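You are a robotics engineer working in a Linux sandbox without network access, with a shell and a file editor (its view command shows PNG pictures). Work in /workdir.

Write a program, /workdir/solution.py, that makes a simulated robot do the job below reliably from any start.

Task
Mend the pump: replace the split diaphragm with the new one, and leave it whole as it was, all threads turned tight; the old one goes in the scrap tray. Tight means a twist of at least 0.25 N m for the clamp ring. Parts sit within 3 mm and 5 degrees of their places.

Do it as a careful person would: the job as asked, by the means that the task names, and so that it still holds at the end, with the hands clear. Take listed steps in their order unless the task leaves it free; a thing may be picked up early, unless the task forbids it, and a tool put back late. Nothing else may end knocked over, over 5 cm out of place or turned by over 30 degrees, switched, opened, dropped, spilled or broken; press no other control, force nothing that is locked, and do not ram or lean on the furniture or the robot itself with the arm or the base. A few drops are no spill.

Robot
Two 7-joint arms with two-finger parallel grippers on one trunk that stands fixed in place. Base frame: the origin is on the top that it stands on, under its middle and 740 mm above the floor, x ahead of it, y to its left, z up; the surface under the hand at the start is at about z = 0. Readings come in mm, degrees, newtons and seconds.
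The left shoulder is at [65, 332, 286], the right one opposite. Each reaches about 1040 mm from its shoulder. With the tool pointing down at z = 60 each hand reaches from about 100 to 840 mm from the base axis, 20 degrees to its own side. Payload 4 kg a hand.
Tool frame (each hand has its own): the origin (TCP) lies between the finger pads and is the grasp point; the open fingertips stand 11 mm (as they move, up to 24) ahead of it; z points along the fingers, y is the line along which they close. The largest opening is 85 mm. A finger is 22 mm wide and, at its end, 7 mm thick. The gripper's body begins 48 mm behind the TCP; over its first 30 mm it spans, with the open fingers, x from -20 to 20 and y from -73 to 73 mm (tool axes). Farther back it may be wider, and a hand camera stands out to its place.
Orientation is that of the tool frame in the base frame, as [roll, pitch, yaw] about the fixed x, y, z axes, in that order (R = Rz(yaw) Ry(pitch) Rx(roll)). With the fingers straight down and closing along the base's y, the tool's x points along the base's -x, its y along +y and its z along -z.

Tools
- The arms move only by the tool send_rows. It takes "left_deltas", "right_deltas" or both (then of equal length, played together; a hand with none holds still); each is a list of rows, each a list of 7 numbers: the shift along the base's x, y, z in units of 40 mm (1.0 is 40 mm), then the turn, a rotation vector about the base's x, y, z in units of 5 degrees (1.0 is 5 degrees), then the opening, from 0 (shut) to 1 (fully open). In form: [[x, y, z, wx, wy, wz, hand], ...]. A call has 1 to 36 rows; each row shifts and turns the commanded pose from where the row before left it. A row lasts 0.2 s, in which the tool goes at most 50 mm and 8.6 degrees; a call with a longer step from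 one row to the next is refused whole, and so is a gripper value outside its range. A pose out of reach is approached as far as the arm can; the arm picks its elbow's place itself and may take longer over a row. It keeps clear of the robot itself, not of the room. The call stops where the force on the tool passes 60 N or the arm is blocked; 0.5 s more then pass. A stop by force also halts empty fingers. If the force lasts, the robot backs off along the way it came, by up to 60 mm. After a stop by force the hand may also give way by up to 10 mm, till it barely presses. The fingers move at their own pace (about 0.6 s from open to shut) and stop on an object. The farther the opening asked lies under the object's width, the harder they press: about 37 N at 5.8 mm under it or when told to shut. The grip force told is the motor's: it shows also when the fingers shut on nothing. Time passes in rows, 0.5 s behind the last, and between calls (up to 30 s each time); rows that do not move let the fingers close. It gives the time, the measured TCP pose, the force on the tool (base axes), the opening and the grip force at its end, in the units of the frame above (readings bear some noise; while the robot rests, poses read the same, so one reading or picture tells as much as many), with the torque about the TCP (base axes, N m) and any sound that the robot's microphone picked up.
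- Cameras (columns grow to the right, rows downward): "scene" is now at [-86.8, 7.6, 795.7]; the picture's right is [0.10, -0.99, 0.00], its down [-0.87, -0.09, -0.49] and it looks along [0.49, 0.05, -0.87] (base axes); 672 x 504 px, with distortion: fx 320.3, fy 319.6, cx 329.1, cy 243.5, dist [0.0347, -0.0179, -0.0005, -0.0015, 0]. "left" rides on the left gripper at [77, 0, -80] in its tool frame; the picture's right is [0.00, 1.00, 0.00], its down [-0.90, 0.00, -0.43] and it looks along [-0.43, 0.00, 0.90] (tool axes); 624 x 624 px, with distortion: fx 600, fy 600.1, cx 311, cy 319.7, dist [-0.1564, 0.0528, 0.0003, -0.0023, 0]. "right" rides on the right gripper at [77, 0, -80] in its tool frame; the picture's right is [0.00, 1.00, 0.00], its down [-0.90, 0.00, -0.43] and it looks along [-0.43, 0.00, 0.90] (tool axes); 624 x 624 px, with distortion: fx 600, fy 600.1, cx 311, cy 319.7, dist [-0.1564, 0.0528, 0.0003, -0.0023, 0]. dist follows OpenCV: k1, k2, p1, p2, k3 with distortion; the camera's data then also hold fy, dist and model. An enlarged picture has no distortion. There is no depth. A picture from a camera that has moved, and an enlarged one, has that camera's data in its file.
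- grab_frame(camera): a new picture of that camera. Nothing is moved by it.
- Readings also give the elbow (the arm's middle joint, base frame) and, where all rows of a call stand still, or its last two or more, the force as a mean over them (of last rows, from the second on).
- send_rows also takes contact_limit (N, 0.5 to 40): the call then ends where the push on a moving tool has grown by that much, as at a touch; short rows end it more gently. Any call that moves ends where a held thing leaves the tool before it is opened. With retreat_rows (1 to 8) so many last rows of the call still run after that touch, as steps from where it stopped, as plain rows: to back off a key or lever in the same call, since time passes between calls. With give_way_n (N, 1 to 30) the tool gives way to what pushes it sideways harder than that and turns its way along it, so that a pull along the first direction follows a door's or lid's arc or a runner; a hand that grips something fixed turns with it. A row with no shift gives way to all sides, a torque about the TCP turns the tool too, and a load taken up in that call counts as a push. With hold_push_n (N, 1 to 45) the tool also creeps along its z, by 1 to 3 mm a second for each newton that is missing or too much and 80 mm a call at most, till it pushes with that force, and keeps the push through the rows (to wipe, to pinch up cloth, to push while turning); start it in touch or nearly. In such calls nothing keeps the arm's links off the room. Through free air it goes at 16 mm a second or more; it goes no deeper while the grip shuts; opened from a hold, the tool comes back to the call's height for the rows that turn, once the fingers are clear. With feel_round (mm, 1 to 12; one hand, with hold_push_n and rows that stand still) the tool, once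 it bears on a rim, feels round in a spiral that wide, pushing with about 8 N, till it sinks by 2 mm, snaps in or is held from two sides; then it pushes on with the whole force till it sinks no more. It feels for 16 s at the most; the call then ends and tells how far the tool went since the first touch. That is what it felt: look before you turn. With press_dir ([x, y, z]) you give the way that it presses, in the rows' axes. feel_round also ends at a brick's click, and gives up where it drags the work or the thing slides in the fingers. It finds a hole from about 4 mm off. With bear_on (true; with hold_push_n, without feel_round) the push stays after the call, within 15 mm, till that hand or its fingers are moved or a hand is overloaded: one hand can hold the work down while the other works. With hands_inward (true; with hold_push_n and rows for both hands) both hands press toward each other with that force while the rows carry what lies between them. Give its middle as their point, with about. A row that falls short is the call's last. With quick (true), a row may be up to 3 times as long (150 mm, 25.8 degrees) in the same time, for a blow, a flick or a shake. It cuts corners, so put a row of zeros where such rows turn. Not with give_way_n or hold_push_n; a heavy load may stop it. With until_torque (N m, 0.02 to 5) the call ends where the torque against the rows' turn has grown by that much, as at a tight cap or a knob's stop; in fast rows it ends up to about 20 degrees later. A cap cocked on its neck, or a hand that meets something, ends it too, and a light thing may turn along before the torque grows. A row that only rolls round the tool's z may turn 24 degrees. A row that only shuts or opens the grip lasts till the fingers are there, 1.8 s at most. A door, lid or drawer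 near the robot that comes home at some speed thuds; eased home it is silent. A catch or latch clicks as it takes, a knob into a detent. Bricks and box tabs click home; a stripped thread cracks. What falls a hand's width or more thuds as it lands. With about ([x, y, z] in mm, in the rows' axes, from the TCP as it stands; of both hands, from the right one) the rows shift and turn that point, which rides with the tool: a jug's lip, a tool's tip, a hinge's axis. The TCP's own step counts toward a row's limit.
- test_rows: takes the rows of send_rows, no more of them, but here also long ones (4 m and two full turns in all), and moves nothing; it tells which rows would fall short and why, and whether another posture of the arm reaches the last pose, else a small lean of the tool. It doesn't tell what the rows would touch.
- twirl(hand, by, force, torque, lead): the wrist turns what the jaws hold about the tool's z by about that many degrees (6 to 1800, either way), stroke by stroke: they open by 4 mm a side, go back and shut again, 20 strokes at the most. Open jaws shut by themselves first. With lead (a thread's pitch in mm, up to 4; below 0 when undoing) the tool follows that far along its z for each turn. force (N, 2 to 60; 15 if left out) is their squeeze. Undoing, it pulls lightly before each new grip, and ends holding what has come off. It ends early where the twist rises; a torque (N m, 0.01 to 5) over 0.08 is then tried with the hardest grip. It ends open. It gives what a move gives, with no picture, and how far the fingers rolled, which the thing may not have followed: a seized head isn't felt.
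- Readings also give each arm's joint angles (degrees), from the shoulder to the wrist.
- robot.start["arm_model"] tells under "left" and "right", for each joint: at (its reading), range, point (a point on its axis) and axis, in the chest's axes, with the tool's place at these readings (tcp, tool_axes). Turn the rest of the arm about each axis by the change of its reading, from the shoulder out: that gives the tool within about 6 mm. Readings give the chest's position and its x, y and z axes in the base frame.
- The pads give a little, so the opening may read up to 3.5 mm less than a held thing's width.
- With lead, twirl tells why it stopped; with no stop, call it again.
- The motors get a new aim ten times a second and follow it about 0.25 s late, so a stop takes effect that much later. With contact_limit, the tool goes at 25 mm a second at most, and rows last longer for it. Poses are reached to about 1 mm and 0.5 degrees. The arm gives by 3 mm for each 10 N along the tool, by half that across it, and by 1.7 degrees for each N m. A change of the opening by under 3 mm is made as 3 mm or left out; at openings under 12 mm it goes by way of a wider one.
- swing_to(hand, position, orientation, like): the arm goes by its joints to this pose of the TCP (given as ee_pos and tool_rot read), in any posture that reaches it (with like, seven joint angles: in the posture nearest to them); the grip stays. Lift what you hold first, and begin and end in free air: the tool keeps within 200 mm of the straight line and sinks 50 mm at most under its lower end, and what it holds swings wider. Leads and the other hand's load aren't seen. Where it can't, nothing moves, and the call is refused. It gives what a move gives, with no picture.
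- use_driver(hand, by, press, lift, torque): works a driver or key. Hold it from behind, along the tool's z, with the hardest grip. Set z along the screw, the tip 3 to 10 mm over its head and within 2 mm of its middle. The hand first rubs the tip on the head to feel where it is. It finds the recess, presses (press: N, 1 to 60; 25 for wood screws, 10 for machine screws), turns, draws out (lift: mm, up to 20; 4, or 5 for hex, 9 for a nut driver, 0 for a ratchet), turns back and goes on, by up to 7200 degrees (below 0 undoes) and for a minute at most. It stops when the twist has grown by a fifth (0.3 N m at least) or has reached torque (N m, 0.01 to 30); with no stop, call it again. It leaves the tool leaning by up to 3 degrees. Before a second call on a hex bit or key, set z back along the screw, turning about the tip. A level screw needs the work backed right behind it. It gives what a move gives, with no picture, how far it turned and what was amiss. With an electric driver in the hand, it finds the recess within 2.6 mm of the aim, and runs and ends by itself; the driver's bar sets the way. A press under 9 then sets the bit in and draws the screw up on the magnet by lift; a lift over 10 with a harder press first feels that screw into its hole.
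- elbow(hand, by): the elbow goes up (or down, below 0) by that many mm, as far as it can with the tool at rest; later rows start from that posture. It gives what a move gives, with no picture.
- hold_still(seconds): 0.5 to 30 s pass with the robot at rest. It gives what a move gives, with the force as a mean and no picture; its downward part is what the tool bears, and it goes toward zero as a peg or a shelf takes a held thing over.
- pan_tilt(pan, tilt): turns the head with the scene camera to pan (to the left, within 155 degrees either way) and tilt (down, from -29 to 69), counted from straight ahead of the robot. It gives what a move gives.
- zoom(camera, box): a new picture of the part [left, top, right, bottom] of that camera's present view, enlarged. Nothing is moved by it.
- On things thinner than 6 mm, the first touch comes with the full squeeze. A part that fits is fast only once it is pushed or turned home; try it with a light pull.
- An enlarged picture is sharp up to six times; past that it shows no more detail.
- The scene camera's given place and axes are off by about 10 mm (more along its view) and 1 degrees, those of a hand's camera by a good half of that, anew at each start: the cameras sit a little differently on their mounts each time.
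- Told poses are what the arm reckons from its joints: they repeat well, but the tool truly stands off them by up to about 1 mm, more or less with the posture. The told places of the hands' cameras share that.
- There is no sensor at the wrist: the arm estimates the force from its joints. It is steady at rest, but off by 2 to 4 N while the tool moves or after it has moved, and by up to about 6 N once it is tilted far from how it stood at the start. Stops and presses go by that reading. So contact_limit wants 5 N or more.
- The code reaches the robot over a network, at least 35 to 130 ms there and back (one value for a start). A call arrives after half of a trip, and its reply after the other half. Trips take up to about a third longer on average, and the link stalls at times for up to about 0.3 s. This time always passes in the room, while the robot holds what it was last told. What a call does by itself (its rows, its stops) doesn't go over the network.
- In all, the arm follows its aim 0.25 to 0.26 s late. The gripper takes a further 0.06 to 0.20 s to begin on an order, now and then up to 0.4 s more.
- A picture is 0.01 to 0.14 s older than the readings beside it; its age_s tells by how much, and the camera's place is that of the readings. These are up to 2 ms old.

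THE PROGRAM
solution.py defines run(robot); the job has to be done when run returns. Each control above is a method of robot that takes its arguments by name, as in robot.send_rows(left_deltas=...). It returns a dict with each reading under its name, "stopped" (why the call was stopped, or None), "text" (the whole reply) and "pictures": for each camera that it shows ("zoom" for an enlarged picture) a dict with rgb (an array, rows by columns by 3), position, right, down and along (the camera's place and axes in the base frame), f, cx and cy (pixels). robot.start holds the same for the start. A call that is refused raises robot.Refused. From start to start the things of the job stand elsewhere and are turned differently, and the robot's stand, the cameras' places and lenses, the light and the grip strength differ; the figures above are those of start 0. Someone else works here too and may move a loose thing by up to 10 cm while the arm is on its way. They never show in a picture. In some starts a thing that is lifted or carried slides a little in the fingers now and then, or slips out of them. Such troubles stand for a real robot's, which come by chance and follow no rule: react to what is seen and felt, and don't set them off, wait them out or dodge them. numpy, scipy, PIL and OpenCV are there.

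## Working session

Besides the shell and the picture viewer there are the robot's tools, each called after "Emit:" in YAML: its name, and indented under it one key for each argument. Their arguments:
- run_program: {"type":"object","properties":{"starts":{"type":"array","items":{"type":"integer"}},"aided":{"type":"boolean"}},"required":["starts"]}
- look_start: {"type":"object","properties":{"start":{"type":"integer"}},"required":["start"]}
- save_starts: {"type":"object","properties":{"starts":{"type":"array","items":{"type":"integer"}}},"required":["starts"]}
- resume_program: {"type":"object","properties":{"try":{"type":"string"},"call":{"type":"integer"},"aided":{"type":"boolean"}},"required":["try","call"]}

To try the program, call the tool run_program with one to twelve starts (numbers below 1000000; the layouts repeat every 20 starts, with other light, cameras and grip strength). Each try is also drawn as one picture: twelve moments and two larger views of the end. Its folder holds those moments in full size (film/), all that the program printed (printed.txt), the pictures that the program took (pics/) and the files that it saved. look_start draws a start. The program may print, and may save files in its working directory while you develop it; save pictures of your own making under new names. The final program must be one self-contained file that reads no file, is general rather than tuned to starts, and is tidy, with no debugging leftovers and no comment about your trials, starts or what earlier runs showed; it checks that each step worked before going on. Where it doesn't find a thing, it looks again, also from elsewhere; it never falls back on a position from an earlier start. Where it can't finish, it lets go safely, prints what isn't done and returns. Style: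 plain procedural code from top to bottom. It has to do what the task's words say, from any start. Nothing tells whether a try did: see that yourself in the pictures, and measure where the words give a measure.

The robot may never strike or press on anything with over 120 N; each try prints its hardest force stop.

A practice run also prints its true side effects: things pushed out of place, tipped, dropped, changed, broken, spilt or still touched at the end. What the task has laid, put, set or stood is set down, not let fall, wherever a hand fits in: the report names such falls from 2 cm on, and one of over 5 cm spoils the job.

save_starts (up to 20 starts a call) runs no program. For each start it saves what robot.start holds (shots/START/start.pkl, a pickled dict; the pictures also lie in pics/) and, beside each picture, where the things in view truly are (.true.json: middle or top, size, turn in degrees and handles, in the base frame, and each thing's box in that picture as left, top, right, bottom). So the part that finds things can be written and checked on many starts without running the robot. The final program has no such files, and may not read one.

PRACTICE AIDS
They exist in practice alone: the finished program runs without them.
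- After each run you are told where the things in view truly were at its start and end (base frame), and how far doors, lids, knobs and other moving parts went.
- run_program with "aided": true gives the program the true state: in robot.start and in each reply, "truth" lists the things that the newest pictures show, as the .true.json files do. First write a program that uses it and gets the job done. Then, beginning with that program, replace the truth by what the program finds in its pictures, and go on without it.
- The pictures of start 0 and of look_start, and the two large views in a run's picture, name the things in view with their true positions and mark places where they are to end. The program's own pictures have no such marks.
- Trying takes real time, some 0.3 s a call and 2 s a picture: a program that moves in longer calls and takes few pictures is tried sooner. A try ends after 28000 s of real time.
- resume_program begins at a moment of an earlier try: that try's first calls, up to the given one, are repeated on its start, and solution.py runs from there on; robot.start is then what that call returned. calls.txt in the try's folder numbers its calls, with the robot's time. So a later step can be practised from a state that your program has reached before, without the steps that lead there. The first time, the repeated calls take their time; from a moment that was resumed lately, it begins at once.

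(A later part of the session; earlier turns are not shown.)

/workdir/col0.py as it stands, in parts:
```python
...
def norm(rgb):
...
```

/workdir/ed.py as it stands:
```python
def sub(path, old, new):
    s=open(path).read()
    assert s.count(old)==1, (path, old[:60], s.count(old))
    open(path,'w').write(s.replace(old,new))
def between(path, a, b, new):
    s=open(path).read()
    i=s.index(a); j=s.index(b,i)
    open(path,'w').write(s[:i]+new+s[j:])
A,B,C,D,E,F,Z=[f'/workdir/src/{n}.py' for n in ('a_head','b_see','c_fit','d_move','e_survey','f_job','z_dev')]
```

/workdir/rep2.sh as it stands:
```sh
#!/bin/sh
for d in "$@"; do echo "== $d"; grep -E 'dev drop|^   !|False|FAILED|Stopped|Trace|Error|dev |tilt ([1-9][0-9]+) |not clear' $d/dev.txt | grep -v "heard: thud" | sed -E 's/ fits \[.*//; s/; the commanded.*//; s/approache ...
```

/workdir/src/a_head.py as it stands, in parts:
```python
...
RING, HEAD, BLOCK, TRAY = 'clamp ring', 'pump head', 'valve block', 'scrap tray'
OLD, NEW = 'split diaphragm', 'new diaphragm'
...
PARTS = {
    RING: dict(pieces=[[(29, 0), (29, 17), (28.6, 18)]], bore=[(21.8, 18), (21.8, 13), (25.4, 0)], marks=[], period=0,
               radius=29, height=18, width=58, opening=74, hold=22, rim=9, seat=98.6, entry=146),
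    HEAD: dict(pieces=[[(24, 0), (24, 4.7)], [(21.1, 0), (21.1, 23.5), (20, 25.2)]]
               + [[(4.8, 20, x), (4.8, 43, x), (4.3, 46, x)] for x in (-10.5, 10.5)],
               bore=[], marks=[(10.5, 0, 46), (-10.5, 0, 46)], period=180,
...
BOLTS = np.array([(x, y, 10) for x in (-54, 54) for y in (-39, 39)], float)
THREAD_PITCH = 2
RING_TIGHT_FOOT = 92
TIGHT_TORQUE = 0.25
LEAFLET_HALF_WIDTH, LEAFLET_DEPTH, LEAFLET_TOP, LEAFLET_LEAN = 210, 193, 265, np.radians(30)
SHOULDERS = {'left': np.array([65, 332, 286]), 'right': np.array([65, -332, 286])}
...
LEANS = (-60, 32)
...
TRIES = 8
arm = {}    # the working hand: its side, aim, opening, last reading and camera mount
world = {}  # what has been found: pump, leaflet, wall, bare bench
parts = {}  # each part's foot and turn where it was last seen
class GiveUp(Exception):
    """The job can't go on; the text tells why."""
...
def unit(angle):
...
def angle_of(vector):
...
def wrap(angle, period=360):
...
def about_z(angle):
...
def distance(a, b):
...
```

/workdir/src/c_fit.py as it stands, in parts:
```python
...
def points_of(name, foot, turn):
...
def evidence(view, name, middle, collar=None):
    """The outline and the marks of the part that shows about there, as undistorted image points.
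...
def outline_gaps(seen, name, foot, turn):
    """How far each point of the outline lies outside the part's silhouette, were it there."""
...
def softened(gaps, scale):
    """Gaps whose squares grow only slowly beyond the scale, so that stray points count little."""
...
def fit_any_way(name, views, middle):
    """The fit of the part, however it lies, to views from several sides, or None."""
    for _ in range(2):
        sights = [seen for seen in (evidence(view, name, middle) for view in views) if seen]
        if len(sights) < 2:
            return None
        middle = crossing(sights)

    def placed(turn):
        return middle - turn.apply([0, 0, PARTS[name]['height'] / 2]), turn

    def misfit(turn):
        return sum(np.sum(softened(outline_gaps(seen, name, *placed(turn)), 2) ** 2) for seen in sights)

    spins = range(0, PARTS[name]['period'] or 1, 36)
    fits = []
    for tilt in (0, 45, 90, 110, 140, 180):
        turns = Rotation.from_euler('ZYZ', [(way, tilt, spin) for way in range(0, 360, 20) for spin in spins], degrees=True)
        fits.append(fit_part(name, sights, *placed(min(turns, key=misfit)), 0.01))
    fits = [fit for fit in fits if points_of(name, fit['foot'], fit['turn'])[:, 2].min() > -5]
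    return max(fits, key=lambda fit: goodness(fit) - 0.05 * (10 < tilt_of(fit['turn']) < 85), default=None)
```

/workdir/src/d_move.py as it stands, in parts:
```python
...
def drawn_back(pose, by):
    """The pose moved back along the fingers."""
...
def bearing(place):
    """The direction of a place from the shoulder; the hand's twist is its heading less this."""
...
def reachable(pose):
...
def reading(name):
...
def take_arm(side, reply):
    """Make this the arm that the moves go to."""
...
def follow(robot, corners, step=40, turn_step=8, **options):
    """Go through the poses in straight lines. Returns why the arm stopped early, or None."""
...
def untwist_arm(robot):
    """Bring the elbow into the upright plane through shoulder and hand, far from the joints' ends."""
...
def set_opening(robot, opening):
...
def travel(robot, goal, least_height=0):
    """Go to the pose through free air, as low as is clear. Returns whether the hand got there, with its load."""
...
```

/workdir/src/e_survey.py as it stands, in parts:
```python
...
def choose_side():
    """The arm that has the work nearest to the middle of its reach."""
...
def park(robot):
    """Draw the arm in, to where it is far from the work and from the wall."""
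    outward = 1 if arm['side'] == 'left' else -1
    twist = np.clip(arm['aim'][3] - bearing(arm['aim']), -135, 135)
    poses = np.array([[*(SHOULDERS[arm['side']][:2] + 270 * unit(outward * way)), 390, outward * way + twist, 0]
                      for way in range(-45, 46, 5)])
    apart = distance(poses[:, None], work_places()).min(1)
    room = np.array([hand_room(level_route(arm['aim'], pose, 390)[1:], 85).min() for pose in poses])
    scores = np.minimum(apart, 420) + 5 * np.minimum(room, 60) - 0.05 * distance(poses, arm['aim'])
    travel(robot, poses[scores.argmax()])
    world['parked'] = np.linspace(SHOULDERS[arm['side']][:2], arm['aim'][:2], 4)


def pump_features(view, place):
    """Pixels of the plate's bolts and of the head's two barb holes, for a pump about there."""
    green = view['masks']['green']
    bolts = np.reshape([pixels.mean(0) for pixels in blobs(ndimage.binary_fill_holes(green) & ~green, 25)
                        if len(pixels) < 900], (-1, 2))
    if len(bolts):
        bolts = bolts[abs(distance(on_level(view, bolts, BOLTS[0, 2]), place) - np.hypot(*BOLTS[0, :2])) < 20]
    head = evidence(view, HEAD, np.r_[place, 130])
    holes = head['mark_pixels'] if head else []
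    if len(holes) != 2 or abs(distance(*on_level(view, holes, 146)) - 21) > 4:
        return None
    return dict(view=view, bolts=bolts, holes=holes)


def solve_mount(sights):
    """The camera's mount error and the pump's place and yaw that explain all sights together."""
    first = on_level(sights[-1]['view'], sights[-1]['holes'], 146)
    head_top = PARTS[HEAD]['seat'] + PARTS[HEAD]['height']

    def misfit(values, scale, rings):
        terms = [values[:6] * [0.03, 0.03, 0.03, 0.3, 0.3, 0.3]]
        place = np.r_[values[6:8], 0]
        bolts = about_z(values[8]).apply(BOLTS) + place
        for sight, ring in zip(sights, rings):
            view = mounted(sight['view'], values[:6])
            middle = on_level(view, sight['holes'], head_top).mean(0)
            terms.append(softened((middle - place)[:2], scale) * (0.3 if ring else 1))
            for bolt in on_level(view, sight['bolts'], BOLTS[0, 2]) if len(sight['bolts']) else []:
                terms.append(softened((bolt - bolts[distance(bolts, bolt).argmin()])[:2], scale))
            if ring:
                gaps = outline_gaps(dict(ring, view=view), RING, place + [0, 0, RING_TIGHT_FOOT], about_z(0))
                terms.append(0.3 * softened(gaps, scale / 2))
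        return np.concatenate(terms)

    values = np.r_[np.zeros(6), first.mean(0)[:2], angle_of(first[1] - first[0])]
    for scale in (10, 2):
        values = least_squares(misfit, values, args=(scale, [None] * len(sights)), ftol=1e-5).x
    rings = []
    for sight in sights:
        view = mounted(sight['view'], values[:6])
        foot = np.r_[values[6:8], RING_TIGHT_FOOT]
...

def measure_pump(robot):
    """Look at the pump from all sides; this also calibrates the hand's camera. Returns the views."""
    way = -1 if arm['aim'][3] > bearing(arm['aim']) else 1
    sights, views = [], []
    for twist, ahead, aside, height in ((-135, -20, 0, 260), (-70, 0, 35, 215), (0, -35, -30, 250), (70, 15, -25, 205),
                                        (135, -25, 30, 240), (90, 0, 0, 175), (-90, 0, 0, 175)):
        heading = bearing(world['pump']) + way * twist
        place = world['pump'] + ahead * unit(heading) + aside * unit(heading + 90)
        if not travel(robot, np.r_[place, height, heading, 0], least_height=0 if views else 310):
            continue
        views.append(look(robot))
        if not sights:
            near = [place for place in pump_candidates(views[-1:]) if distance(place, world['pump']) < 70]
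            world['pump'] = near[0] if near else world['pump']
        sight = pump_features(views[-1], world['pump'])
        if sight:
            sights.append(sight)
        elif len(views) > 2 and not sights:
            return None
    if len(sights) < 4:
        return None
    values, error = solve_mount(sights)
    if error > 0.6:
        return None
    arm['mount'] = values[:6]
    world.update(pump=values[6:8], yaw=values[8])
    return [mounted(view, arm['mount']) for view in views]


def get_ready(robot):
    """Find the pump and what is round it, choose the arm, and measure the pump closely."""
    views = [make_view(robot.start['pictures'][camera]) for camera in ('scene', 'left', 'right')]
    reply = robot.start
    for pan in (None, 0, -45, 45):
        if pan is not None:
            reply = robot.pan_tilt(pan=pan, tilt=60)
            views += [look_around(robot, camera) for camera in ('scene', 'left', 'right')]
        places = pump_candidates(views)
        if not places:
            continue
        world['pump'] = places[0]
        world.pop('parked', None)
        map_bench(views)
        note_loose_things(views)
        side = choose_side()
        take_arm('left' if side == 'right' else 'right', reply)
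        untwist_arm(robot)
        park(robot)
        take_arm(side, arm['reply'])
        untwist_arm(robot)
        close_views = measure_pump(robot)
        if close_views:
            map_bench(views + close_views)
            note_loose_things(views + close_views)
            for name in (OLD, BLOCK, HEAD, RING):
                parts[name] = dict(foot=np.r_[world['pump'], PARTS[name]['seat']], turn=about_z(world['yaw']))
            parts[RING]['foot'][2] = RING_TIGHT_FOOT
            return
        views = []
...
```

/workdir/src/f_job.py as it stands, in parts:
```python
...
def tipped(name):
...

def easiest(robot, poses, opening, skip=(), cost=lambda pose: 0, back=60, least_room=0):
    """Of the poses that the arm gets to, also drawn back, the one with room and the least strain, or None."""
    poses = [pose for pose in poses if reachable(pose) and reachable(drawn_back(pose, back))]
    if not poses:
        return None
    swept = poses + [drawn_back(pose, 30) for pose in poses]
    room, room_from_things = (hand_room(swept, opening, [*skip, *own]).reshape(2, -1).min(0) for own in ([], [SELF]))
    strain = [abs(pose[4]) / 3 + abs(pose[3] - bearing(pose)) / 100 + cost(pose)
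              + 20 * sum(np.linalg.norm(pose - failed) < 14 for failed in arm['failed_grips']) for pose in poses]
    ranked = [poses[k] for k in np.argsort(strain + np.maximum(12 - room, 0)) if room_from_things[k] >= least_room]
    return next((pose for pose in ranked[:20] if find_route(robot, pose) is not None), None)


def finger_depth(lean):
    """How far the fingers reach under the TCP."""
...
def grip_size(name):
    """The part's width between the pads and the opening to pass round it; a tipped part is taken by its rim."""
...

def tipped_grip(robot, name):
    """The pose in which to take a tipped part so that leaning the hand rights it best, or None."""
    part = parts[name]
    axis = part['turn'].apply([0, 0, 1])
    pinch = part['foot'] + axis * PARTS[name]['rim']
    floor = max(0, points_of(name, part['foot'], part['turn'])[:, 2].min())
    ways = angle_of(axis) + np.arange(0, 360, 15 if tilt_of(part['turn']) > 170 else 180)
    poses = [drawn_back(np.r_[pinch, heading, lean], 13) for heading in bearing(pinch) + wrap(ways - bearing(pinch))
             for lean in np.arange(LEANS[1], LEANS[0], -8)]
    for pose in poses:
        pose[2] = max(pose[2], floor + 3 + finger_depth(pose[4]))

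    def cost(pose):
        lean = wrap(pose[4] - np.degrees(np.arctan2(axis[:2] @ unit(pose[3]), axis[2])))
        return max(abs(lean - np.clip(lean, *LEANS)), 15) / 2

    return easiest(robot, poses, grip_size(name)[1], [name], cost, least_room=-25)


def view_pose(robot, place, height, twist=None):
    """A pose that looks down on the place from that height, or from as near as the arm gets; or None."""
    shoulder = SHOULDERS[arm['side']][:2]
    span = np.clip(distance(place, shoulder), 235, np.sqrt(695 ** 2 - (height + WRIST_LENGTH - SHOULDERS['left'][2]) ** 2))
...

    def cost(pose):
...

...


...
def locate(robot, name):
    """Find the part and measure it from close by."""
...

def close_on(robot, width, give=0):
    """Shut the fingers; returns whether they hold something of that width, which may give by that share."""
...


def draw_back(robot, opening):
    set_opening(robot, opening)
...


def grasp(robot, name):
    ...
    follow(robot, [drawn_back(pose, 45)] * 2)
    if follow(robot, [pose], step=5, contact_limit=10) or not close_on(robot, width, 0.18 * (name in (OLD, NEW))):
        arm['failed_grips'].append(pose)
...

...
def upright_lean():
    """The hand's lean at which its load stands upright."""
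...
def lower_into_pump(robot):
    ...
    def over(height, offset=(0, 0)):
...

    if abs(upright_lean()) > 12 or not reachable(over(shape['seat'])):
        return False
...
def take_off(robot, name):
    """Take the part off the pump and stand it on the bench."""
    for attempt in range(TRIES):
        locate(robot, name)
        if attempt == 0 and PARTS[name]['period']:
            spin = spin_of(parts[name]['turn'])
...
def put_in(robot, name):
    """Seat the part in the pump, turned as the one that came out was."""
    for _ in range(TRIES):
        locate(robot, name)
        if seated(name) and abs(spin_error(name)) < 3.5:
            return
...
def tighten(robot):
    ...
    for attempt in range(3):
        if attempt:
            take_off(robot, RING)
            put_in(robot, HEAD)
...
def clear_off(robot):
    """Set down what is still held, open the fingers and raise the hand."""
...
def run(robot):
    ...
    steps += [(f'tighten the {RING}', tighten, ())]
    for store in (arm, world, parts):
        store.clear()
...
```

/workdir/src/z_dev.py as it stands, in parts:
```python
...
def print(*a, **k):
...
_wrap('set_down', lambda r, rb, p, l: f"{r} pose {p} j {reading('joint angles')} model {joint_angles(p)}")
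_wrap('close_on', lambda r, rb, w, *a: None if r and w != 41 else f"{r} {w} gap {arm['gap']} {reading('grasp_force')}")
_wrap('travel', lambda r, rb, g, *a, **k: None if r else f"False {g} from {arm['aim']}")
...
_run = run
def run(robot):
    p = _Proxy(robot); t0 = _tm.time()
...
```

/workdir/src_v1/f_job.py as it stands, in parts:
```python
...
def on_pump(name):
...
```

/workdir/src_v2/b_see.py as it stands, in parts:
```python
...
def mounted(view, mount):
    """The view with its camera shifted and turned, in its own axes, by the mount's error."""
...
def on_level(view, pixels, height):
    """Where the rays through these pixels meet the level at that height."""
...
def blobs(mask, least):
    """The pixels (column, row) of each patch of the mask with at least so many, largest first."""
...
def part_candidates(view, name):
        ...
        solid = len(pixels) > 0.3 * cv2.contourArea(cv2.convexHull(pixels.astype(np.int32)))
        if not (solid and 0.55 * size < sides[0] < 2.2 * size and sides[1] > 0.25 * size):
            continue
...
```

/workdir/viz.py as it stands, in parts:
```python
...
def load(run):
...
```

```bash
cd /workdir && python3 - <<'EOF'
from ed import *
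# --- perception guards
sub(B, "        if not (solid and 0.55 * size", "        cut_off = pixels.min() == 0 or (pixels.max(0) + 1 == view['light'].shape[::-1]).any()\n        if name in (BLOCK, OLD) and (cut_off or np.linalg.norm(place) < 110):\n            continue  # the robot is grey, too\n        if not (solid and 0.55 * size")
sub(C, "    fits = [fit for fit in fits if points_of(name, fit['foot'], fit['turn'])[:, 2].min() > -5]\n",
 "    highest_support = 150 if distance(middle, world['pump']) < 45 else 35\n    fits = [fit for fit in fits if -5 < points_of(name, fit['foot'], fit['turn'])[:, 2].min() < highest_support]\n")
# --- calibration by the bolts alone
between(E, "def pump_features(", "def measure_pump(", '''def pump_features(view, place):
    """Pixels of the plate's bolts and of the head's two barb holes, for a pump about there; or None.

    Once the pump is known it may be open, and the bolts have to do.
    """
    green = view['masks']['green']
    bolts = np.reshape([pixels.mean(0) for pixels in blobs(ndimage.binary_fill_holes(green) & ~green, 25)
                        if len(pixels) < 900], (-1, 2))
    if len(bolts):
        bolts = bolts[abs(distance(on_level(view, bolts, BOLTS[0, 2]), place) - np.hypot(*BOLTS[0, :2])) < 20]
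    if 'yaw' in world:
        return dict(view=view, bolts=bolts) if len(bolts) > 1 else None
    head = evidence(view, HEAD, np.r_[place, HEAD_TOP - 16])
    holes = head['mark_pixels'] if head else []
    if len(holes) != 2 or abs(distance(*on_level(view, holes, HEAD_TOP)) - 21) > 4:
        return None
    return dict(view=view, bolts=bolts, holes=holes)


def solve_mount(sights):
    """The camera's mount error and the pump's place and yaw that explain all sights together, and what is left over."""
    def misfit(values, scale, rings):
        terms = [values[:6] * [0.03, 0.03, 0.03, 0.3, 0.3, 0.3]]
        place = np.r_[values[6:8], 0]
        bolts = about_z(values[8]).apply(BOLTS) + place
        for sight, ring in zip(sights, rings):
            view = mounted(sight['view'], values[:6])
            for bolt in on_level(view, sight['bolts'], BOLTS[0, 2]) if len(sight['bolts']) else []:
                terms.append(softened((bolt - bolts[distance(bolts, bolt).argmin()])[:2], scale))
            if 'holes' in sight:
                middle = on_level(view, sight['holes'], HEAD_TOP).mean(0)
                terms.append(softened((middle - place)[:2], scale) * (0.3 if ring else 1))
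            if ring:
                gaps = outline_gaps(dict(ring, view=view), RING, place + [0, 0, RING_TIGHT_FOOT], about_z(0))
                terms.append(0.3 * softened(gaps, scale / 2))
        return np.concatenate(terms)

    if 'yaw' in world:
        values = np.r_[np.zeros(6), world['pump'], world['yaw']]
    else:
        holes = on_level(sights[-1]['view'], sights[-1]['holes'], HEAD_TOP)
        values = np.r_[np.zeros(6), holes.mean(0)[:2], angle_of(holes[1] - holes[0])]
    no_rings = [None] * len(sights)
    for scale in (10, 2):
        values = least_squares(misfit, values, args=(scale, no_rings), ftol=1e-5).x
    foot = np.r_[values[6:8], RING_TIGHT_FOOT]
    rings = ['holes' in sight and evidence(mounted(sight['view'], values[:6]), RING, foot + [0, 0, 9]) for sight in sights]
    for ring in filter(None, rings):
        ring['outline'] = ring['outline'][outline_gaps(ring, RING, foot, about_z(0)) > -1.5]
    values = least_squares(misfit, values, args=(0.5, rings), ftol=1e-6).x
    return values, np.median(abs(misfit(values, 5, no_rings)[6:]))


''')
sub(A, "RING_TIGHT_FOOT = 92\n", "RING_TIGHT_FOOT, HEAD_TOP = 92, 146\n")
sub(E, "        if not sights:\n            near", "        if not sights and 'yaw' not in world:\n            near")
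sub(E, "def get_ready(robot):", '''def other_side(side):
    return 'left' if side == 'right' else 'right'


def swap_arms(robot):
    """Draw the working arm in and take the other one."""
    untwist_arm(robot)
    park(robot)
    take_arm(other_side(arm['side']), arm['reply'])
    untwist_arm(robot)


def get_ready(robot):''')
between(E, "        side = choose_side()\n", "        close_views = measure_pump(robot)", '''        take_arm(other_side(choose_side()), reply)
        swap_arms(robot)
''')
# --- rough pinch
between(F, "def tipped_grip(", "def view_pose(", '''def askew(name, pose):
    """Whether the fingers would close on a tipped part other than across its axis."""
    axis = parts[name]['turn'].apply([0, 0, 1])
    return tipped(name) and abs(axis[:2] @ unit(pose[3] + 90)) > 0.2


def tipped_grip(robot, name):
    """The pose in which to take a tipped part so that leaning the hand rights it best, or None.

    A part that is hemmed in is pinched askew, just to bring it into the open.
    """
    part = parts[name]
    axis = part['turn'].apply([0, 0, 1])
    floor = max(0, points_of(name, part['foot'], part['turn'])[:, 2].min())
    poses = []
    for way in angle_of(axis) + np.arange(0, 360, 15):
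        for lean in np.arange(LEANS[1], LEANS[0], -8):
            pose = np.r_[part['foot'], bearing(part['foot']) + wrap(way - bearing(part['foot'])), lean]
            pose[:3] += axis * (PARTS[name]['height'] / 2.5 if askew(name, pose) else PARTS[name]['rim'])
            pose = drawn_back(pose, 13)
            pose[2] = max(pose[2], floor + 3 + finger_depth(lean))
            poses.append(pose)

    def cost(pose):
        if askew(name, pose):
            return 75
        lean = wrap(pose[4] - np.degrees(np.arctan2(axis[:2] @ unit(pose[3]), axis[2])))
        return max(abs(lean - np.clip(lean, *LEANS)), 15) / 2

    return easiest(robot, poses, grip_size(name)[1], [name], cost, least_room=-25)


''')
sub(F, '''    strain = [abs(pose[4]) / 3 + abs(pose[3] - bearing(pose)) / 100 + cost(pose)
              + 20 * sum(np.linalg.norm(pose - failed) < 14 for failed in arm['failed_grips']) for pose in poses]
''', '''    strain = [abs(pose[4]) / 3 + abs(pose[3] - bearing(pose)) / 100 + cost(pose) + 30 * times_failed(pose) for pose in poses]
''')
sub(F, "def easiest(", '''def times_failed(pose):
    """How often a grip has failed with the fingers about there."""
    return sum(np.linalg.norm(pose[:3] - failed[:3]) < 20 and abs(wrap(pose[3] - failed[3], 180)) < 10 for failed in arm['failed_grips'])


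def easiest(''')
between(F, "def close_on(", "def draw_back", '''def close_on(robot, width, leeway=0):
    """Shut the fingers; returns whether they hold something of that width, give or take that share."""
    set_opening(robot, width * (1 - leeway) - 18)
    arm['gap'] = float(reading('finger_gap'))
    return abs(arm['gap'] - width) < 4.5 + width * leeway


''')
sub(F, "    if follow(robot, [pose], step=5, contact_limit=10) or not close_on(robot, width, 0.18 * (name in (OLD, NEW))):",
 "    leeway = 0.7 if askew(name, pose) else 0.18 if name in (OLD, NEW) else 0\n    if follow(robot, [pose], step=5, contact_limit=10) or not close_on(robot, width, leeway):")
sub(F, "    if abs(upright_lean()) > 12 or not reachable(over(shape['seat'])):", "    if tipped(name) or abs(upright_lean()) > 12 or not reachable(over(shape['seat'])):")
# --- the job
sub(F, '''    for attempt in range(TRIES):
        locate(robot, name)
        if attempt == 0 and PARTS[name]['period']:''', '''    for _ in range(TRIES):
        locate(robot, name)
        if PARTS[name]['period'] and name not in world['spins']:''')
sub(F, "        if attempt:\n            take_off", "        if attempt or not on_pump(RING):\n            take_off")
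between(F, "def run(robot):", "    for store in", '''def with_either_arm(robot, step, *arguments):
    """Do the step; if it fails, measure the pump afresh and try again, with the other arm where that reaches."""
    for _ in range(2):
        try:
            return step(robot, *arguments)
        except GiveUp as trouble:
            print(f'Trying again: {trouble}.')
        clear_off(robot)
        set_opening(robot, 85)
        if distance(world['pump'], SHOULDERS[other_side(arm['side'])]) < 660:
            swap_arms(robot)
        if not measure_pump(robot):
            swap_arms(robot)
            if not measure_pump(robot):
                raise GiveUp('the pump could not be measured again')
    return step(robot, *arguments)


def run(robot):
    steps = [('find the pump', get_ready, ())]
    steps += [(f'take off the {name}', with_either_arm, (take_off, name)) for name in (RING, HEAD, BLOCK)]
    steps += [(f'lay the {OLD} in the {TRAY}', with_either_arm, (scrap,))]
    steps += [(f'put in the {name}', with_either_arm, (put_in, name)) for name in (NEW, BLOCK, HEAD, RING)]
    steps += [(f'tighten the {RING}', with_either_arm, (tighten,))]
''')
sub(Z, "if r and w != 41 else", "if r and not (a and a[0] > 0.5) else")
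EOF
sed -i 's/Stopped|Trace/Stopped|Trying|solve_m|Trace/' rep2.sh; ./build.sh f_job.py z_dev.py; sed -n '/^def measure_pump/,$p' src/e_survey.py
```

```text
1620 ../solution.py
def measure_pump(robot):
    """Look at the pump from all sides; this also calibrates the hand's camera. Returns the views."""
    way = -1 if arm['aim'][3] > bearing(arm['aim']) else 1
    sights, views = [], []
    for twist, ahead, aside, height in ((-135, -20, 0, 260), (-70, 0, 35, 215), (0, -35, -30, 250), (70, 15, -25, 205),
                                        (135, -25, 30, 240), (90, 0, 0, 175), (-90, 0, 0, 175)):
        heading = bearing(world['pump']) + way * twist
        place = world['pump'] + ahead * unit(heading) + aside * unit(heading + 90)
        if not travel(robot, np.r_[place, height, heading, 0], least_height=0 if views else 310):
            continue
        views.append(look(robot))
        if not sights and 'yaw' not in world:
            near = [place for place in pump_candidates(views[-1:]) if distance(place, world['pump']) < 70]
            world['pump'] = near[0] if near else world['pump']
        sight = pump_features(views[-1], world['pump'])
        if sight:
            sights.append(sight)
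        elif len(views) > 2 and not sights:
            return None
    if len(sights) < 4:
        return None
    values, error = solve_mount(sights)
    if error > 0.6:
        return None
    arm['mount'] = values[:6]
    world.update(pump=values[6:8], yaw=values[8])
    return [mounted(view, arm['mount']) for view in views]


def other_side(side):
    return 'left' if side == 'right' else 'right'


def swap_arms(robot):
    """Draw the working arm in and take the other one."""
    untwist_arm(robot)
    park(robot)
    take_arm(other_side(arm['side']), arm['reply'])
    untwist_arm(robot)


def get_ready(robot):
    """Find the pump and what is round it, choose the arm, and measure the pump closely."""
    views = [make_view(robot.start['pictures'][camera]) for camera in ('scene', 'left', 'right')]
    reply = robot.start
    for pan in (None, 0, -45, 45):
        if pan is not None:
            reply = robot.pan_tilt(pan=pan, tilt=60)
            views += [look_around(robot, camera) for camera in ('scene', 'left', 'right')]
        places = pump_candidates(views)
        if not places:
            continue
        world['pump'] = places[0]
        world.pop('parked', None)
        map_bench(views)
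        note_loose_things(views)
        take_arm(other_side(choose_side()), reply)
        swap_arms(robot)
        close_views = measure_pump(robot)
        if close_views:
            map_bench(views + close_views)
            note_loose_things(views + close_views)
            for name in (OLD, BLOCK, HEAD, RING):
                parts[name] = dict(foot=np.r_[world['pump'], PARTS[name]['seat']], turn=about_z(world['yaw']))
            parts[RING]['foot'][2] = RING_TIGHT_FOOT
            return
        views = []
    raise GiveUp('the pump was not found')
```

```bash
cd /workdir && python3 - <<'EOF'
from ed import *
sub(E, "    travel(robot, poses[scores.argmax()])\n", "    for pose in poses[np.argsort(-scores)]:\n        if travel(robot, pose):\n            break\n")
EOF
./build.sh f_job.py z_dev.py
```

```text
1622 ../solution.py
```

Emit:
run_program:
  starts: [211,214,219,213,231,232,234,239,243,249]
  aided: true

```text
start 211: the program ran to its end; ended at 1206 s after 843 calls; force stops 0; side effects: none; picture: runs/024_start211/film.png
truly, at the start (base frame, mm): new diaphragm middle [286.0, -243.0, 10.0], turned 57.0 degrees; pump head middle [220.0, -100.0, 123.0], turned -90.0 degrees; clamp ring middle [220.0, -100.0, 101.0], turned -90.0 degrees; scrap tray inside top [250.0, 170.0, 4.0], turned -90.0 degrees; pump leaflet middle [471.0, 3.0, 133.0], turned -77.0 degrees; scrap tray middle [250.0, 170.0, 13.0], turned -90.0 degrees
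truly, at the end (base frame, mm): pump head middle [220.0, -100.0, 123.0], turned -91.0 degrees; clamp ring middle [220.0, -100.0, 101.0], turned -33.0 degrees; split diaphragm middle [251.0, 171.0, 14.0], turned -107.0 degrees; scrap tray inside top [250.0, 170.0, 4.0], turned -90.0 degrees; pump leaflet middle [473.0, 3.0, 133.0], turned -77.0 degrees; scrap tray middle [250.0, 170.0, 13.0], turned -90.0 degrees; fuse block middle [275.0, 738.0, 9.0], turned -90.0 degrees
Trying again: the split diaphragm could not be laid in the tray.
The pump is mended.
calls 843 pics 105 clock 1206.2 real 1030

start 214: the program ran to its end; ended at 795 s after 505 calls; force stops 0; side effects: none; picture: runs/024_start214/film.png
truly, at the start (base frame, mm): new diaphragm middle [350.0, -284.0, 10.0], turned 42.0 degrees; pump head middle [270.0, -150.0, 123.0], turned -90.0 degrees; clamp ring middle [270.0, -150.0, 101.0], turned -90.0 degrees; scrap tray inside top [300.0, 120.0, 4.0], turned -90.0 degrees; pump leaflet middle [530.0, -26.0, 133.0], turned -96.0 degrees; scrap tray middle [300.0, 120.0, 13.0], turned -90.0 degrees
truly, at the end (base frame, mm): pump head middle [270.0, -150.0, 123.0], turned -90.0 degrees; clamp ring middle [270.0, -150.0, 101.0], turned -71.0 degrees; split diaphragm middle [300.0, 120.0, 14.0], turned -73.0 degrees; scrap tray inside top [300.0, 120.0, 4.0], turned -90.0 degrees; pump leaflet middle [530.0, -26.0, 133.0], turned -96.0 degrees; scrap tray middle [300.0, 120.0, 13.0], turned -90.0 degrees; fuse block middle [325.0, 688.0, 9.0], turned -90.0 degrees
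The pump is mended.
calls 505 pics 64 clock 795.2 real 651

start 219: the program ran to its end; ended at 1143 s after 1638 calls; force stops 0; side effects: none; picture: runs/024_start219/film.png
truly, at the start (base frame, mm): new diaphragm middle [336.0, -155.0, 10.0], turned -42.0 degrees; pump head middle [220.0, -100.0, 123.0], turned -90.0 degrees; clamp ring middle [220.0, -100.0, 101.0], turned -90.0 degrees; scrap tray inside top [250.0, 170.0, 4.0], turned -90.0 degrees; pump leaflet middle [500.0, 18.0, 133.0], turned -92.0 degrees; scrap tray middle [250.0, 170.0, 13.0], turned -90.0 degrees
truly, at the end (base frame, mm): pump head middle [219.0, -100.0, 123.0], turned 89.0 degrees; clamp ring middle [220.0, -100.0, 101.0], turned -10.0 degrees; split diaphragm middle [261.0, 168.0, 14.0], turned -55.0 degrees; scrap tray inside top [250.0, 170.0, 4.0], turned -90.0 degrees; pump leaflet middle [500.0, 18.0, 133.0], turned -92.0 degrees; scrap tray middle [250.0, 170.0, 13.0], turned -90.0 degrees
Trying again: the pump head was not found.
The pump is mended.
calls 1638 pics 110 clock 1142.8 real 1240

start 213: the program ran to its end; ended at 1214 s after 1494 calls; force stops 0; side effects: pump diaphragm split was dropped, not set down; picture: runs/024_start213/film.png
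truly, at the start (base frame, mm): new diaphragm middle [370.0, -355.0, 10.0], turned 75.0 degrees; pump head middle [368.0, -198.0, 123.0], turned -45.0 degrees; clamp ring middle [368.0, -198.0, 101.0], turned -45.0 degrees; scrap tray inside top [198.0, 14.0, 4.0], turned -45.0 degrees; pump leaflet middle [534.0, -135.0, 133.0], turned -45.0 degrees; scrap tray middle [198.0, 14.0, 13.0], turned -45.0 degrees
truly, at the end (base frame, mm): pump head middle [370.0, -450.0, 23.0], turned -96.0 degrees; clamp ring middle [480.0, -360.0, 9.0], turned 40.0 degrees; split diaphragm middle [374.0, -124.0, 11.0], turned 14.0 degrees; scrap tray middle [198.0, 14.0, 13.0], turned -45.0 degrees
Trying again: the split diaphragm was not found.
Trying again: the split diaphragm was not found.
Stopped: the split diaphragm was not found. Not done: lay the split diaphragm in the scrap tray; put in the new diaphragm; put in the valve block; put in the pump head; put in the clamp ring; tighten the clamp ring.
calls 1493 pics 159 clock 1213.9 real 1158

start 231: the program ran to its end; ended at 1667 s after 2873 calls; force stops 0; side effects: none; picture: runs/024_start231/film.png
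truly, at the start (base frame, mm): new diaphragm middle [286.0, -243.0, 10.0], turned 57.0 degrees; pump head middle [220.0, -100.0, 123.0], turned -90.0 degrees; clamp ring middle [220.0, -100.0, 101.0], turned -90.0 degrees; scrap tray inside top [250.0, 170.0, 4.0], turned -90.0 degrees; pump leaflet middle [471.0, 3.0, 133.0], turned -77.0 degrees
truly, at the end (base frame, mm): pump head middle [220.0, -100.0, 123.0], turned 90.0 degrees; clamp ring middle [220.0, -100.0, 101.0], turned -13.0 degrees; split diaphragm middle [252.0, 175.0, 14.0], turned 3.0 degrees; scrap tray inside top [250.0, 170.0, 4.0], turned -90.0 degrees; pump leaflet middle [426.0, 15.0, 133.0], turned -87.0 degrees; scrap tray middle [250.0, 170.0, 13.0], turned -90.0 degrees; fuse block middle [275.0, 738.0, 9.0], turned -90.0 degrees
Trying again: the pump head was not found.
Trying again: the pump head was not found.
Trying again: the pump head was not found.
Trying again: the pump head was not found.
The pump is mended.
calls 2873 pics 222 clock 1666.8 real 1727

start 232: the program ran to its end; ended at 477 s after 281 calls; force stops 0; side effects: none; picture: runs/024_start232/film.png
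truly, at the start (base frame, mm): new diaphragm middle [216.0, -127.0, 10.0], turned 44.0 degrees; pump head middle [220.0, 0.0, 123.0], turned -90.0 degrees; clamp ring middle [220.0, 0.0, 101.0], turned -90.0 degrees; scrap tray inside top [250.0, 270.0, 4.0], turned -90.0 degrees; pump leaflet middle [494.0, -37.0, 133.0], turned -93.0 degrees; scrap tray middle [250.0, 270.0, 13.0], turned -90.0 degrees
truly, at the end (base frame, mm): pump head middle [220.0, 0.0, 123.0], turned -91.0 degrees; clamp ring middle [220.0, 0.0, 101.0], turned -33.0 degrees; split diaphragm middle [250.0, 270.0, 14.0], turned -71.0 degrees; scrap tray inside top [250.0, 271.0, 4.0], turned -90.0 degrees; pump leaflet middle [494.0, -37.0, 133.0], turned -93.0 degrees; scrap tray middle [250.0, 271.0, 13.0], turned -90.0 degrees
The pump is mended.
calls 281 pics 32 clock 476.8 real 446

start 234: the program ran to its end; ended at 474 s after 278 calls; force stops 0; side effects: none; picture: runs/024_start234/film.png
truly, at the start (base frame, mm): new diaphragm middle [351.0, -284.0, 10.0], turned 42.0 degrees; pump head middle [270.0, -150.0, 123.0], turned -90.0 degrees; clamp ring middle [270.0, -150.0, 101.0], turned -90.0 degrees; scrap tray inside top [300.0, 120.0, 4.0], turned -90.0 degrees; pump leaflet middle [530.0, -26.0, 133.0], turned -96.0 degrees
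truly, at the end (base frame, mm): pump head middle [270.0, -149.0, 123.0], turned -91.0 degrees; clamp ring middle [270.0, -150.0, 101.0], turned -12.0 degrees; split diaphragm middle [300.0, 121.0, 14.0], turned -72.0 degrees; scrap tray inside top [300.0, 120.0, 4.0], turned -90.0 degrees; pump leaflet middle [530.0, -26.0, 133.0], turned -96.0 degrees; scrap tray middle [300.0, 120.0, 13.0], turned -90.0 degrees; fuse block middle [325.0, 688.0, 9.0], turned -90.0 degrees
The pump is mended.
calls 278 pics 32 clock 473.6 real 441

start 239: the program ran to its end; ended at 827 s after 535 calls; force stops 0; side effects: none; picture: runs/024_start239/film.png
truly, at the start (base frame, mm): new diaphragm middle [336.0, -155.0, 10.0], turned -42.0 degrees; pump head middle [220.0, -100.0, 123.0], turned -90.0 degrees; clamp ring middle [220.0, -100.0, 101.0], turned -90.0 degrees; scrap tray inside top [250.0, 170.0, 4.0], turned -90.0 degrees; pump leaflet middle [500.0, 18.0, 133.0], turned -92.0 degrees
truly, at the end (base frame, mm): pump head middle [220.0, -100.0, 123.0], turned -89.0 degrees; clamp ring middle [220.0, -100.0, 101.0], turned -105.0 degrees; split diaphragm middle [250.0, 171.0, 14.0], turned -80.0 degrees; scrap tray inside top [250.0, 170.0, 4.0], turned -90.0 degrees; pump leaflet middle [500.0, 18.0, 133.0], turned -92.0 degrees; scrap tray middle [250.0, 170.0, 13.0], turned -90.0 degrees; fuse block middle [275.0, 738.0, 9.0], turned -90.0 degrees
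The pump is mended.
calls 535 pics 69 clock 826.6 real 728

start 243: the program ran to its end; ended at 670 s after 426 calls; force stops 0; side effects: none; picture: runs/024_start243/film.png
truly, at the start (base frame, mm): new diaphragm middle [142.0, -170.0, 10.0], turned 120.0 degrees; pump head middle [270.0, -150.0, 123.0], turned -90.0 degrees; clamp ring middle [270.0, -150.0, 101.0], turned -90.0 degrees; scrap tray inside top [300.0, 120.0, 4.0], turned -90.0 degrees; pump leaflet middle [500.0, -229.0, 133.0], turned -98.0 degrees; scrap tray middle [300.0, 120.0, 13.0], turned -90.0 degrees
truly, at the end (base frame, mm): pump head middle [270.0, -150.0, 123.0], turned -90.0 degrees; clamp ring middle [270.0, -150.0, 101.0], turned 49.0 degrees; split diaphragm middle [299.0, 120.0, 14.0], turned -72.0 degrees; scrap tray inside top [300.0, 120.0, 4.0], turned -90.0 degrees; pump leaflet middle [500.0, -229.0, 133.0], turned -98.0 degrees; scrap tray middle [300.0, 120.0, 13.0], turned -90.0 degrees
The pump is mended.
calls 426 pics 51 clock 670.1 real 568

start 249: the program ran to its end; ended at 690 s after 422 calls; force stops 0; side effects: none; picture: runs/024_start249/film.png
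truly, at the start (base frame, mm): new diaphragm middle [136.0, -181.0, 10.0], turned 61.0 degrees; pump head middle [270.0, -150.0, 123.0], turned -90.0 degrees; clamp ring middle [270.0, -150.0, 101.0], turned -90.0 degrees; scrap tray inside top [300.0, 120.0, 4.0], turned -90.0 degrees; pump leaflet middle [519.0, -46.0, 133.0], turned -79.0 degrees
truly, at the end (base frame, mm): pump head middle [270.0, -151.0, 123.0], turned 90.0 degrees; clamp ring middle [270.0, -150.0, 101.0], turned 1.0 degrees; split diaphragm middle [300.0, 119.0, 14.0], turned -72.0 degrees; scrap tray inside top [300.0, 120.0, 4.0], turned -90.0 degrees; pump leaflet middle [519.0, -46.0, 133.0], turned -79.0 degrees; scrap tray middle [300.0, 120.0, 13.0], turned -90.0 degrees
The pump is mended.
calls 422 pics 53 clock 689.8 real 590
```

```bash
cd /workdir && ./rep2.sh runs/024_start231 | grep -v "FAILED\|all_sides pump head False" | uniq | head -40; python3 - <<'EOF'
from viz import *
L=load('024_start231'); last=None
for i,e in enumerate(L):
    T={t['name']:t for t in e['truth']}
    if 'pump leaflet' in T:
        c=T['pump leaflet']['centre']
        if c!=last: print(i,e['call'],c,e['arm']['side'],e['arm']['aim'],e['world']['leaflet']); last=c
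    if HEAD in T and i%12==0: print('   head',i,T[HEAD]['centre'],T[HEAD]['tilt'])
EOF
```

```text
== runs/024_start231
[25|6] solve_mount n=7 bolts=[3, 3, 2, 3, 3, 3, 3] [ 1.17 -0.36 -0.3 0.52 0.13 0.2 220.29 -99.51 90.01] err 0.10 truth [220.0, -100.0, 123.0] -90.0
[dev drop] pump head pump [ 236.4 -103.4 158. -30. 0. ] False
 ! 165 send_rows ['right hand out of reach, : row 15 (row 15: joint 6, 7 at its end (1 is at the shoulder); short by 1.0 mm and 8.0 degre']
[165|30] travel False [-168.2 -360.7 250. -173. 0. ] from [-169.9 -338.4 250. -97.8 0. ]
Trying again: the pump head was not found.
 ! 1033 send_rows ['right hand out of reach, : row 3 (row 3: joint 6, 7 at its end (1 is at the shoulder); short by 7.0 mm and 0.0 degrees']
 ! 1036 send_rows ['right hand out of reach, : row 1 (row 1: joint 6, 7 at its end (1 is at the shoulder); short by 21.0 mm and 0.0 degree']
[1061|39] solve_mount n=7 bolts=[4, 3, 3, 3, 4, 3, 3] [ 2.35 2.01 -4.03 -0.24 0.05 0.19 219.37 -100.05 89.94] err 0.12 truth [552.0, -209.0, 21.0] -10
Trying again: the pump head was not found.
[1266|71] solve_mount n=7 bolts=[4, 3, 3, 3, 4, 3, 3] [ 1.96 -0.32 -0.17 0.53 -0.03 0.16 220.32 -99.35 90.04] err 0.07 truth [552.0, -209.0, 21.0] -10
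 ! 1355 send_rows ['right hand out of reach, : row 12 (row 12: joint 6, 7 at its end (1 is at the shoulder); short by 1.0 mm and 6.0 degre']
[1355|93] travel False [-168.2 -360.7 250. -173. 0. ] from [-170. -331.3 250. -99. 0. ]
[1395|98] locate pump head [ 574. -213.2 25.1] tilt 98 fit 0.91 m0.0 | err [-0.1 0.9 0.8] T tilt 99 z -15.0
[dev drop] split diaphragm pump [ 256.1 -136.5 146. -17. 0. ] False
[1450|106] look_from_all_sides split diaphragm False
 ! 2033 send_rows ['right hand out of reach, : row 11 (row 11: joint 6, 7 at its end (1 is at the shoulder); short by 1.0 mm and 6.0 degre']
[2033|145] travel False [-168.2 -360.7 250. -173. 0. ] from [-170. -335.7 250. -98.7 0. ]
Trying again: the pump head was not found.
 ! 2389 send_rows ['right hand out of reach, : row 3 (row 3: joint 6, 7 at its end (1 is at the shoulder); short by 6.0 mm and 0.0 degrees']
 ! 2392 send_rows ['right hand out of reach, : row 1 (row 1: joint 6, 7 at its end (1 is at the shoulder); short by 21.0 mm and 0.0 degree']
[2417|153] solve_mount n=7 bolts=[4, 3, 3, 3, 4, 3, 3] [ 0.76 1.05 -3.97 -0.41 0.39 0.03 219.65 -100.24 90.19] err 0.07 truth [552.0, -209.0, 21.0] -1
Trying again: the pump head was not found.
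[2612|182] solve_mount n=7 bolts=[4, 3, 3, 3, 4, 3, 3] [ 1.21 -1.3 -0.24 0.35 0.14 0.04 220.38 -99.42 90.18] err 0.07 truth [552.0, -209.0, 21.0] -108
 ! 2708 send_rows ['right hand out of reach, : row 12 (row 12: joint 6, 7 at its end (1 is at the shoulder); short by 1.0 mm and 6.0 degre']
[2708|206] travel False [-168.2 -360.7 250. -173. 0. ] from [-170. -331.4 250. -99.2 0. ]
[2749|211] locate pump head [ 574. -213.3 25. ] tilt 98 fit 0.89 m0.0 | err [-0.2 0.8 0.7] T tilt 99 z -15.0
 !stop 2770 stopped in row 5 (right hand): the held thing left the tool
[2770|211] travel False [ 402.5 -316.9 53.4 -86. 32. ] from [ 556.4 -212.8 180.3 -88. 16. ]
[2770|211] set_down False pose [ 402.5 -316.9 33.4 -86. 32. ]
0 7 [471.0, 3.0, 133.0] right [213.4 -54.8 260.  -75.7   0. ] [379.4   1.3 281.3]
   head 0 [220.0, -100.0, 123.0] 0
10 92 [472.0, 3.0, 133.0] right [ 236.4 -103.2  250.    53.2    0. ] [379.4   1.3 281.3]
   head 96 [552.0, -209.0, 21.0] 99
   head 120 [552.0, -209.0, 21.0] 99
212 2775 [434.0, -1.0, 133.0] right [ 556.3 -214.2  290.   -91.5    0. ] [379.4   1.3 281.3]
214 2790 [426.0, 15.0, 133.0] right [222.5 -99.5 159.4  -0.1  10.1] [379.4   1.3 281.3]
```

```bash
cd /workdir && ./rep2.sh runs/024_start211 | grep -v "FAILED" | uniq | sed 's/ fit .*|//' | head -40;  ./rep2.sh runs/024_start219 | grep -v "FAILED\|solve\|all_sides" | uniq | head -14
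```

```text
== runs/024_start211
[25|6] solve_mount n=7 bolts=[3, 3, 2, 4, 2, 4, 3] [ -1.38 -3.23 0.02 -0.01 -0.37 0.44 220.42 -100.25 90.22] err 0.15 truth [220.0, -100.0, 123.0] -90
[dev drop] split diaphragm carry 3 170.1 148.3984520496977
[128|13] travel False [256.3 163.9 140. -71.3 0. ] from [240.3 46.5 170. -77.1 0. ]
[157|20] locate split diaphragm [245. -8.6 17.1] tilt 135 err [ 0.5 0.5 -0. ] T tilt 134 z -17.0
[187|24] locate split diaphragm [298.4 12.7 17. ] tilt 135 err [ 0.2 0.5 -0.1] T tilt 134 z -17.0
[217|28] locate split diaphragm [298.3 13.8 16.7] tilt 135 err [ 0.1 0.5 -0.3] T tilt 134 z -17.0
[247|32] locate split diaphragm [299.4 13.8 16.5] tilt 135 err [ 0. 0.5 -0.6] T tilt 134 z -17.0
[277|36] locate split diaphragm [299.5 13.1 16.6] tilt 135 err [-0. 0.7 -0.4] T tilt 134 z -17.0
[311|41] locate split diaphragm [310.8 35.2 16.9] tilt 134 err [-0. -0.1 -1.1] T tilt 134 z -13.0
Trying again: the split diaphragm could not be laid in the tray.
[385|51] solve_mount n=7 bolts=[4, 4, 3, 3, 4, 3, 4] [ -0.72 -3.56 9.78 0.1 0.26 -0.08 219.63 -100.24 89.88] err 0.08 truth [331.0, -170.0, 23.0] -95.
[dev drop] pump head carry 4 172.9 79.35873705049562
[485|63] travel False [ 219.7 -100.3 157.6 0.5 0.1] from [ 286.7 -142.7 172.6 -3.3 0. ]
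[522|73] locate pump head [357. -33.8 28. ] tilt 107 err [ 0. -0.4 0.2] T tilt 107 z -18.0
[529|73] grasp pump head False aim [354. -50.4 98.4 79.5 -8. ] gap 66.1 0.1
[550|78] locate pump head [357.1 -34. 28. ] tilt 107 err [ 0.1 -0.6 0.1] T tilt 107 z -18.0
[586|83] locate pump head [ 527.2 -365.4 25.1] tilt 98 err [-0.6 -0.7 0.9] T tilt 99 z -15.0
[620|88] locate pump head [ 381.6 -369.6 32. ] tilt 126 err [-0.1 -0.6 0.5] T tilt 127 z -15.0
[dev drop] clamp ring pump [ 228.7 -116.5 182. 26.5 0. ] False
[694|98] locate clamp ring [ 220.5 -112.9 120.6] tilt 62 err [-0.2 -0.6 -1.1] T tilt 62 z 85.0
== runs/024_start219
[dev drop] clamp ring pump [ 220.7 -159. 182. 99.7 0. ] False
[88|12] locate clamp ring [ 214.6 -237.1 18.1] tilt 180 fit 1.00 m0.0 | err [ 0.5 -0.2 0.1] T tilt 180 z 0.0
[dev drop] pump head pump [205.4 -60.7 158. 158.5 0. ] False
 ! 1097 send_rows ['right hand out of reach, : row 36 (row 36: joint 3, 7 at its end (1 is at the shoulder); short by 2.0 mm and 8.0 degre']
 ! 1098 send_rows ['right hand out of reach, : row 1 (row 1: joint 3, 7 at its end (1 is at the shoulder); short by 1.0 mm and 7.0 degrees']
[1098|46] travel False [-168.2 -360.7 250. -173. 0. ] from [-169.9 -329.2 250. -10. 0. ]
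Trying again: the pump head was not found.
[1259|65] locate pump head [ 29.8 239.5 32.5] tilt 127 fit 0.96 m0.0 | err [-0.2 -1. 0.6] T tilt 127 z -15.0
[1389|83] locate pump head [ 31.6 239.3 33.6] tilt 129 fit 0.99 m0.0 | err [ 0.4 -1.2 1. ] T tilt 127 z -15.0
[1454|90] locate clamp ring [ 214. -237.9 18.9] tilt 179 fit 0.99 m0.0 | err [-1. -0.8 0.9] T tilt 180 z 0.0
[1485|94] locate clamp ring [ 328.8 -236.5 29.9] tilt 89 fit 0.95 m0.0 | err [-0.2 -1.6 1. ] T tilt 90 z -11.0
[1515|98] locate clamp ring [ 320.7 -232. 19.5] tilt 179 fit 0.98 m0.0 | err [-0.4 -1. 1.5] T tilt 180 z 0.0
[1552|103] locate clamp ring [ 312.7 -223.5 30.3] tilt 90 fit 0.97 m0.0 | err [-0.4 -0.4 1.2] T tilt 90 z -3.0
```

```bash
cd /workdir && sed -n '/^\[157|20\] locate/,/^\[247/p' runs/024_start211/dev.txt | grep -v all_sides | sed -E 's/ +/ /g' | cut -c1-190; echo; sed -n '/^\[1454|90\] locate/,/^\[1590/p' runs/024_start219/dev.txt | grep -v "all_sides\|test" | sed -E 's/ +/ /g; s/ j \[.*//' | cut -c1-150 | head -18
```

```text
[157|20] locate split diaphragm [245. -8.6 17.1] tilt 135 fit 0.91 m0.0 | err [ 0.5 0.5 -0. ] spin 0.0 T tilt 134 z -17.0 yaw 65.0
[163|20] grasp split diaphragm True aim [243.6 -6.1 28.9 -59.4 -8. ] gap 34.4 24.8
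[168|20] lower split diaphragm True foot [ 85.4 102.3 21. ] F [-0.8 0. 1.2] at [-0.1 0.1]
[170|20] set_down True pose [309. -2.3 32.1 -53.9 32. ] j [53.9 56. 1.3 68.7 -0.6 87.2 1.4] model [-53.9 57.1 0. 77.3 0. 77.6 -0. ]
[187|24] locate split diaphragm [298.4 12.7 17. ] tilt 135 fit 0.93 m0.0 | err [ 0.2 0.5 -0.1] spin 0.0 T tilt 134 z -17.0 yaw 71.0
[193|24] grasp split diaphragm True aim [296.7 15.1 28.8 -53.8 -8. ] gap 34.4 25.4
[198|24] lower split diaphragm True foot [ 85.4 102.5 20.9] F [-0.7 0.6 0.9] at [-0.1 0.4]
[200|24] set_down True pose [309.1 -2.5 31.7 -53.9 32. ] j [53.3 56.2 0. 68.4 0.3 87.4 0.6] model [-53.9 57.2 0. 77.3 -0. 77.6 0. ]
[217|28] locate split diaphragm [298.3 13.8 16.7] tilt 135 fit 0.95 m0.0 | err [ 0.1 0.5 -0.3] spin 0.0 T tilt 134 z -17.0 yaw 70.0
[223|28] grasp split diaphragm True aim [296.6 16.1 28.5 -53.8 -8. ] gap 34.7 24.9
[228|28] lower split diaphragm True foot [ 83.4 101.5 20.8] F [0.4 1.1 1.4] at [0.3 0.5]
[230|28] set_down True pose [305.7 -4.8 32.2 -68.9 32. ] j [58. 55.8 -0.8 69.6 6. 86.5 8.2] model [-58.5 56.7 0. 78.2 5.6 76.7 -7.5]

[1454|90] locate clamp ring [ 214. -237.9 18.9] tilt 179 fit 0.99 m0.0 | err [-1. -0.8 0.9] spin 0.0 T tilt 180 z 0.0 yaw 42.0
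[1461|90] grasp clamp ring True aim [ 220.9 -237.9 28.8 -0.9 32. ] gap 58.0 20.6
[1466|90] lower clamp ring True foot [ 91.2 -128. 28.2] F [-0.4 -3.8 6.4] at [-0.4 0. ]
[1468|90] set_down True pose [ 300.6 -228.3 35.3 -5.6 -60. ]
[1485|94] locate clamp ring [ 328.8 -236.5 29.9] tilt 89 fit 0.95 m0.0 | err [-0.2 -1.6 1. ] spin 0.0 T tilt 90 z -11.0 yaw 84.0
[1491|94] grasp clamp ring True aim [ 316.2 -235.3 42.5 -185.9 16. ] gap 56.8 20.9
[1496|94] lower clamp ring True foot [ 98.2 -128.8 6.9] F [ 1. -4.7 5.5] at [-0.3 -0.4]
[1498|94] set_down True pose [ 308.9 -228.9 21.6 -5.6 -60. ]
[1515|98] locate clamp ring [ 320.7 -232. 19.5] tilt 179 fit 0.98 m0.0 | err [-0.4 -1. 1.5] spin 0.0 T tilt 180 z 0.0 yaw -152.0
[1522|98] grasp clamp ring True aim [ 325.2 -226.9 29.3 47.7 32. ] gap 58.0 20.5
[1529|98] lower clamp ring True foot [ 91.7 -128.2 28. ] F [ 1.4 -4.5 5.2] at [ 0.1 -0.3]
[1531|98] set_down True pose [ 301.3 -228.3 35.1 -5.6 -60. ]
[1552|103] locate clamp ring [ 312.7 -223.5 30.3] tilt 90 fit 0.97 m0.0 | err [-0.4 -0.4 1.2] spin 0.0 T tilt 90 z -3.0 yaw 85.0
[1558|103] grasp clamp ring True aim [ 325.2 -224.8 42.7 -6.1 16. ] gap 57.5 20.8
[1563|103] lower clamp ring True foot [ 98.2 -128.6 6.2] F [ 0.1 -4.3 3.7] at [-0.3 -0.1]
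[1565|103] set_down True pose [ 309.2 -229. 22.3 -5.6 -60. ]
[1570|104] locate clamp ring [ 320.9 -230.9 0. ] tilt 0 fit 0.98 m0.0 | err [-1.1 0.1 0. ] spin 0.0 T tilt 0 z 0.0 yaw 2.0
[1574|104] grasp clamp ring True aim [ 320.9 -230.9 22. -66.2 0. ] gap 58.0 20.7
```

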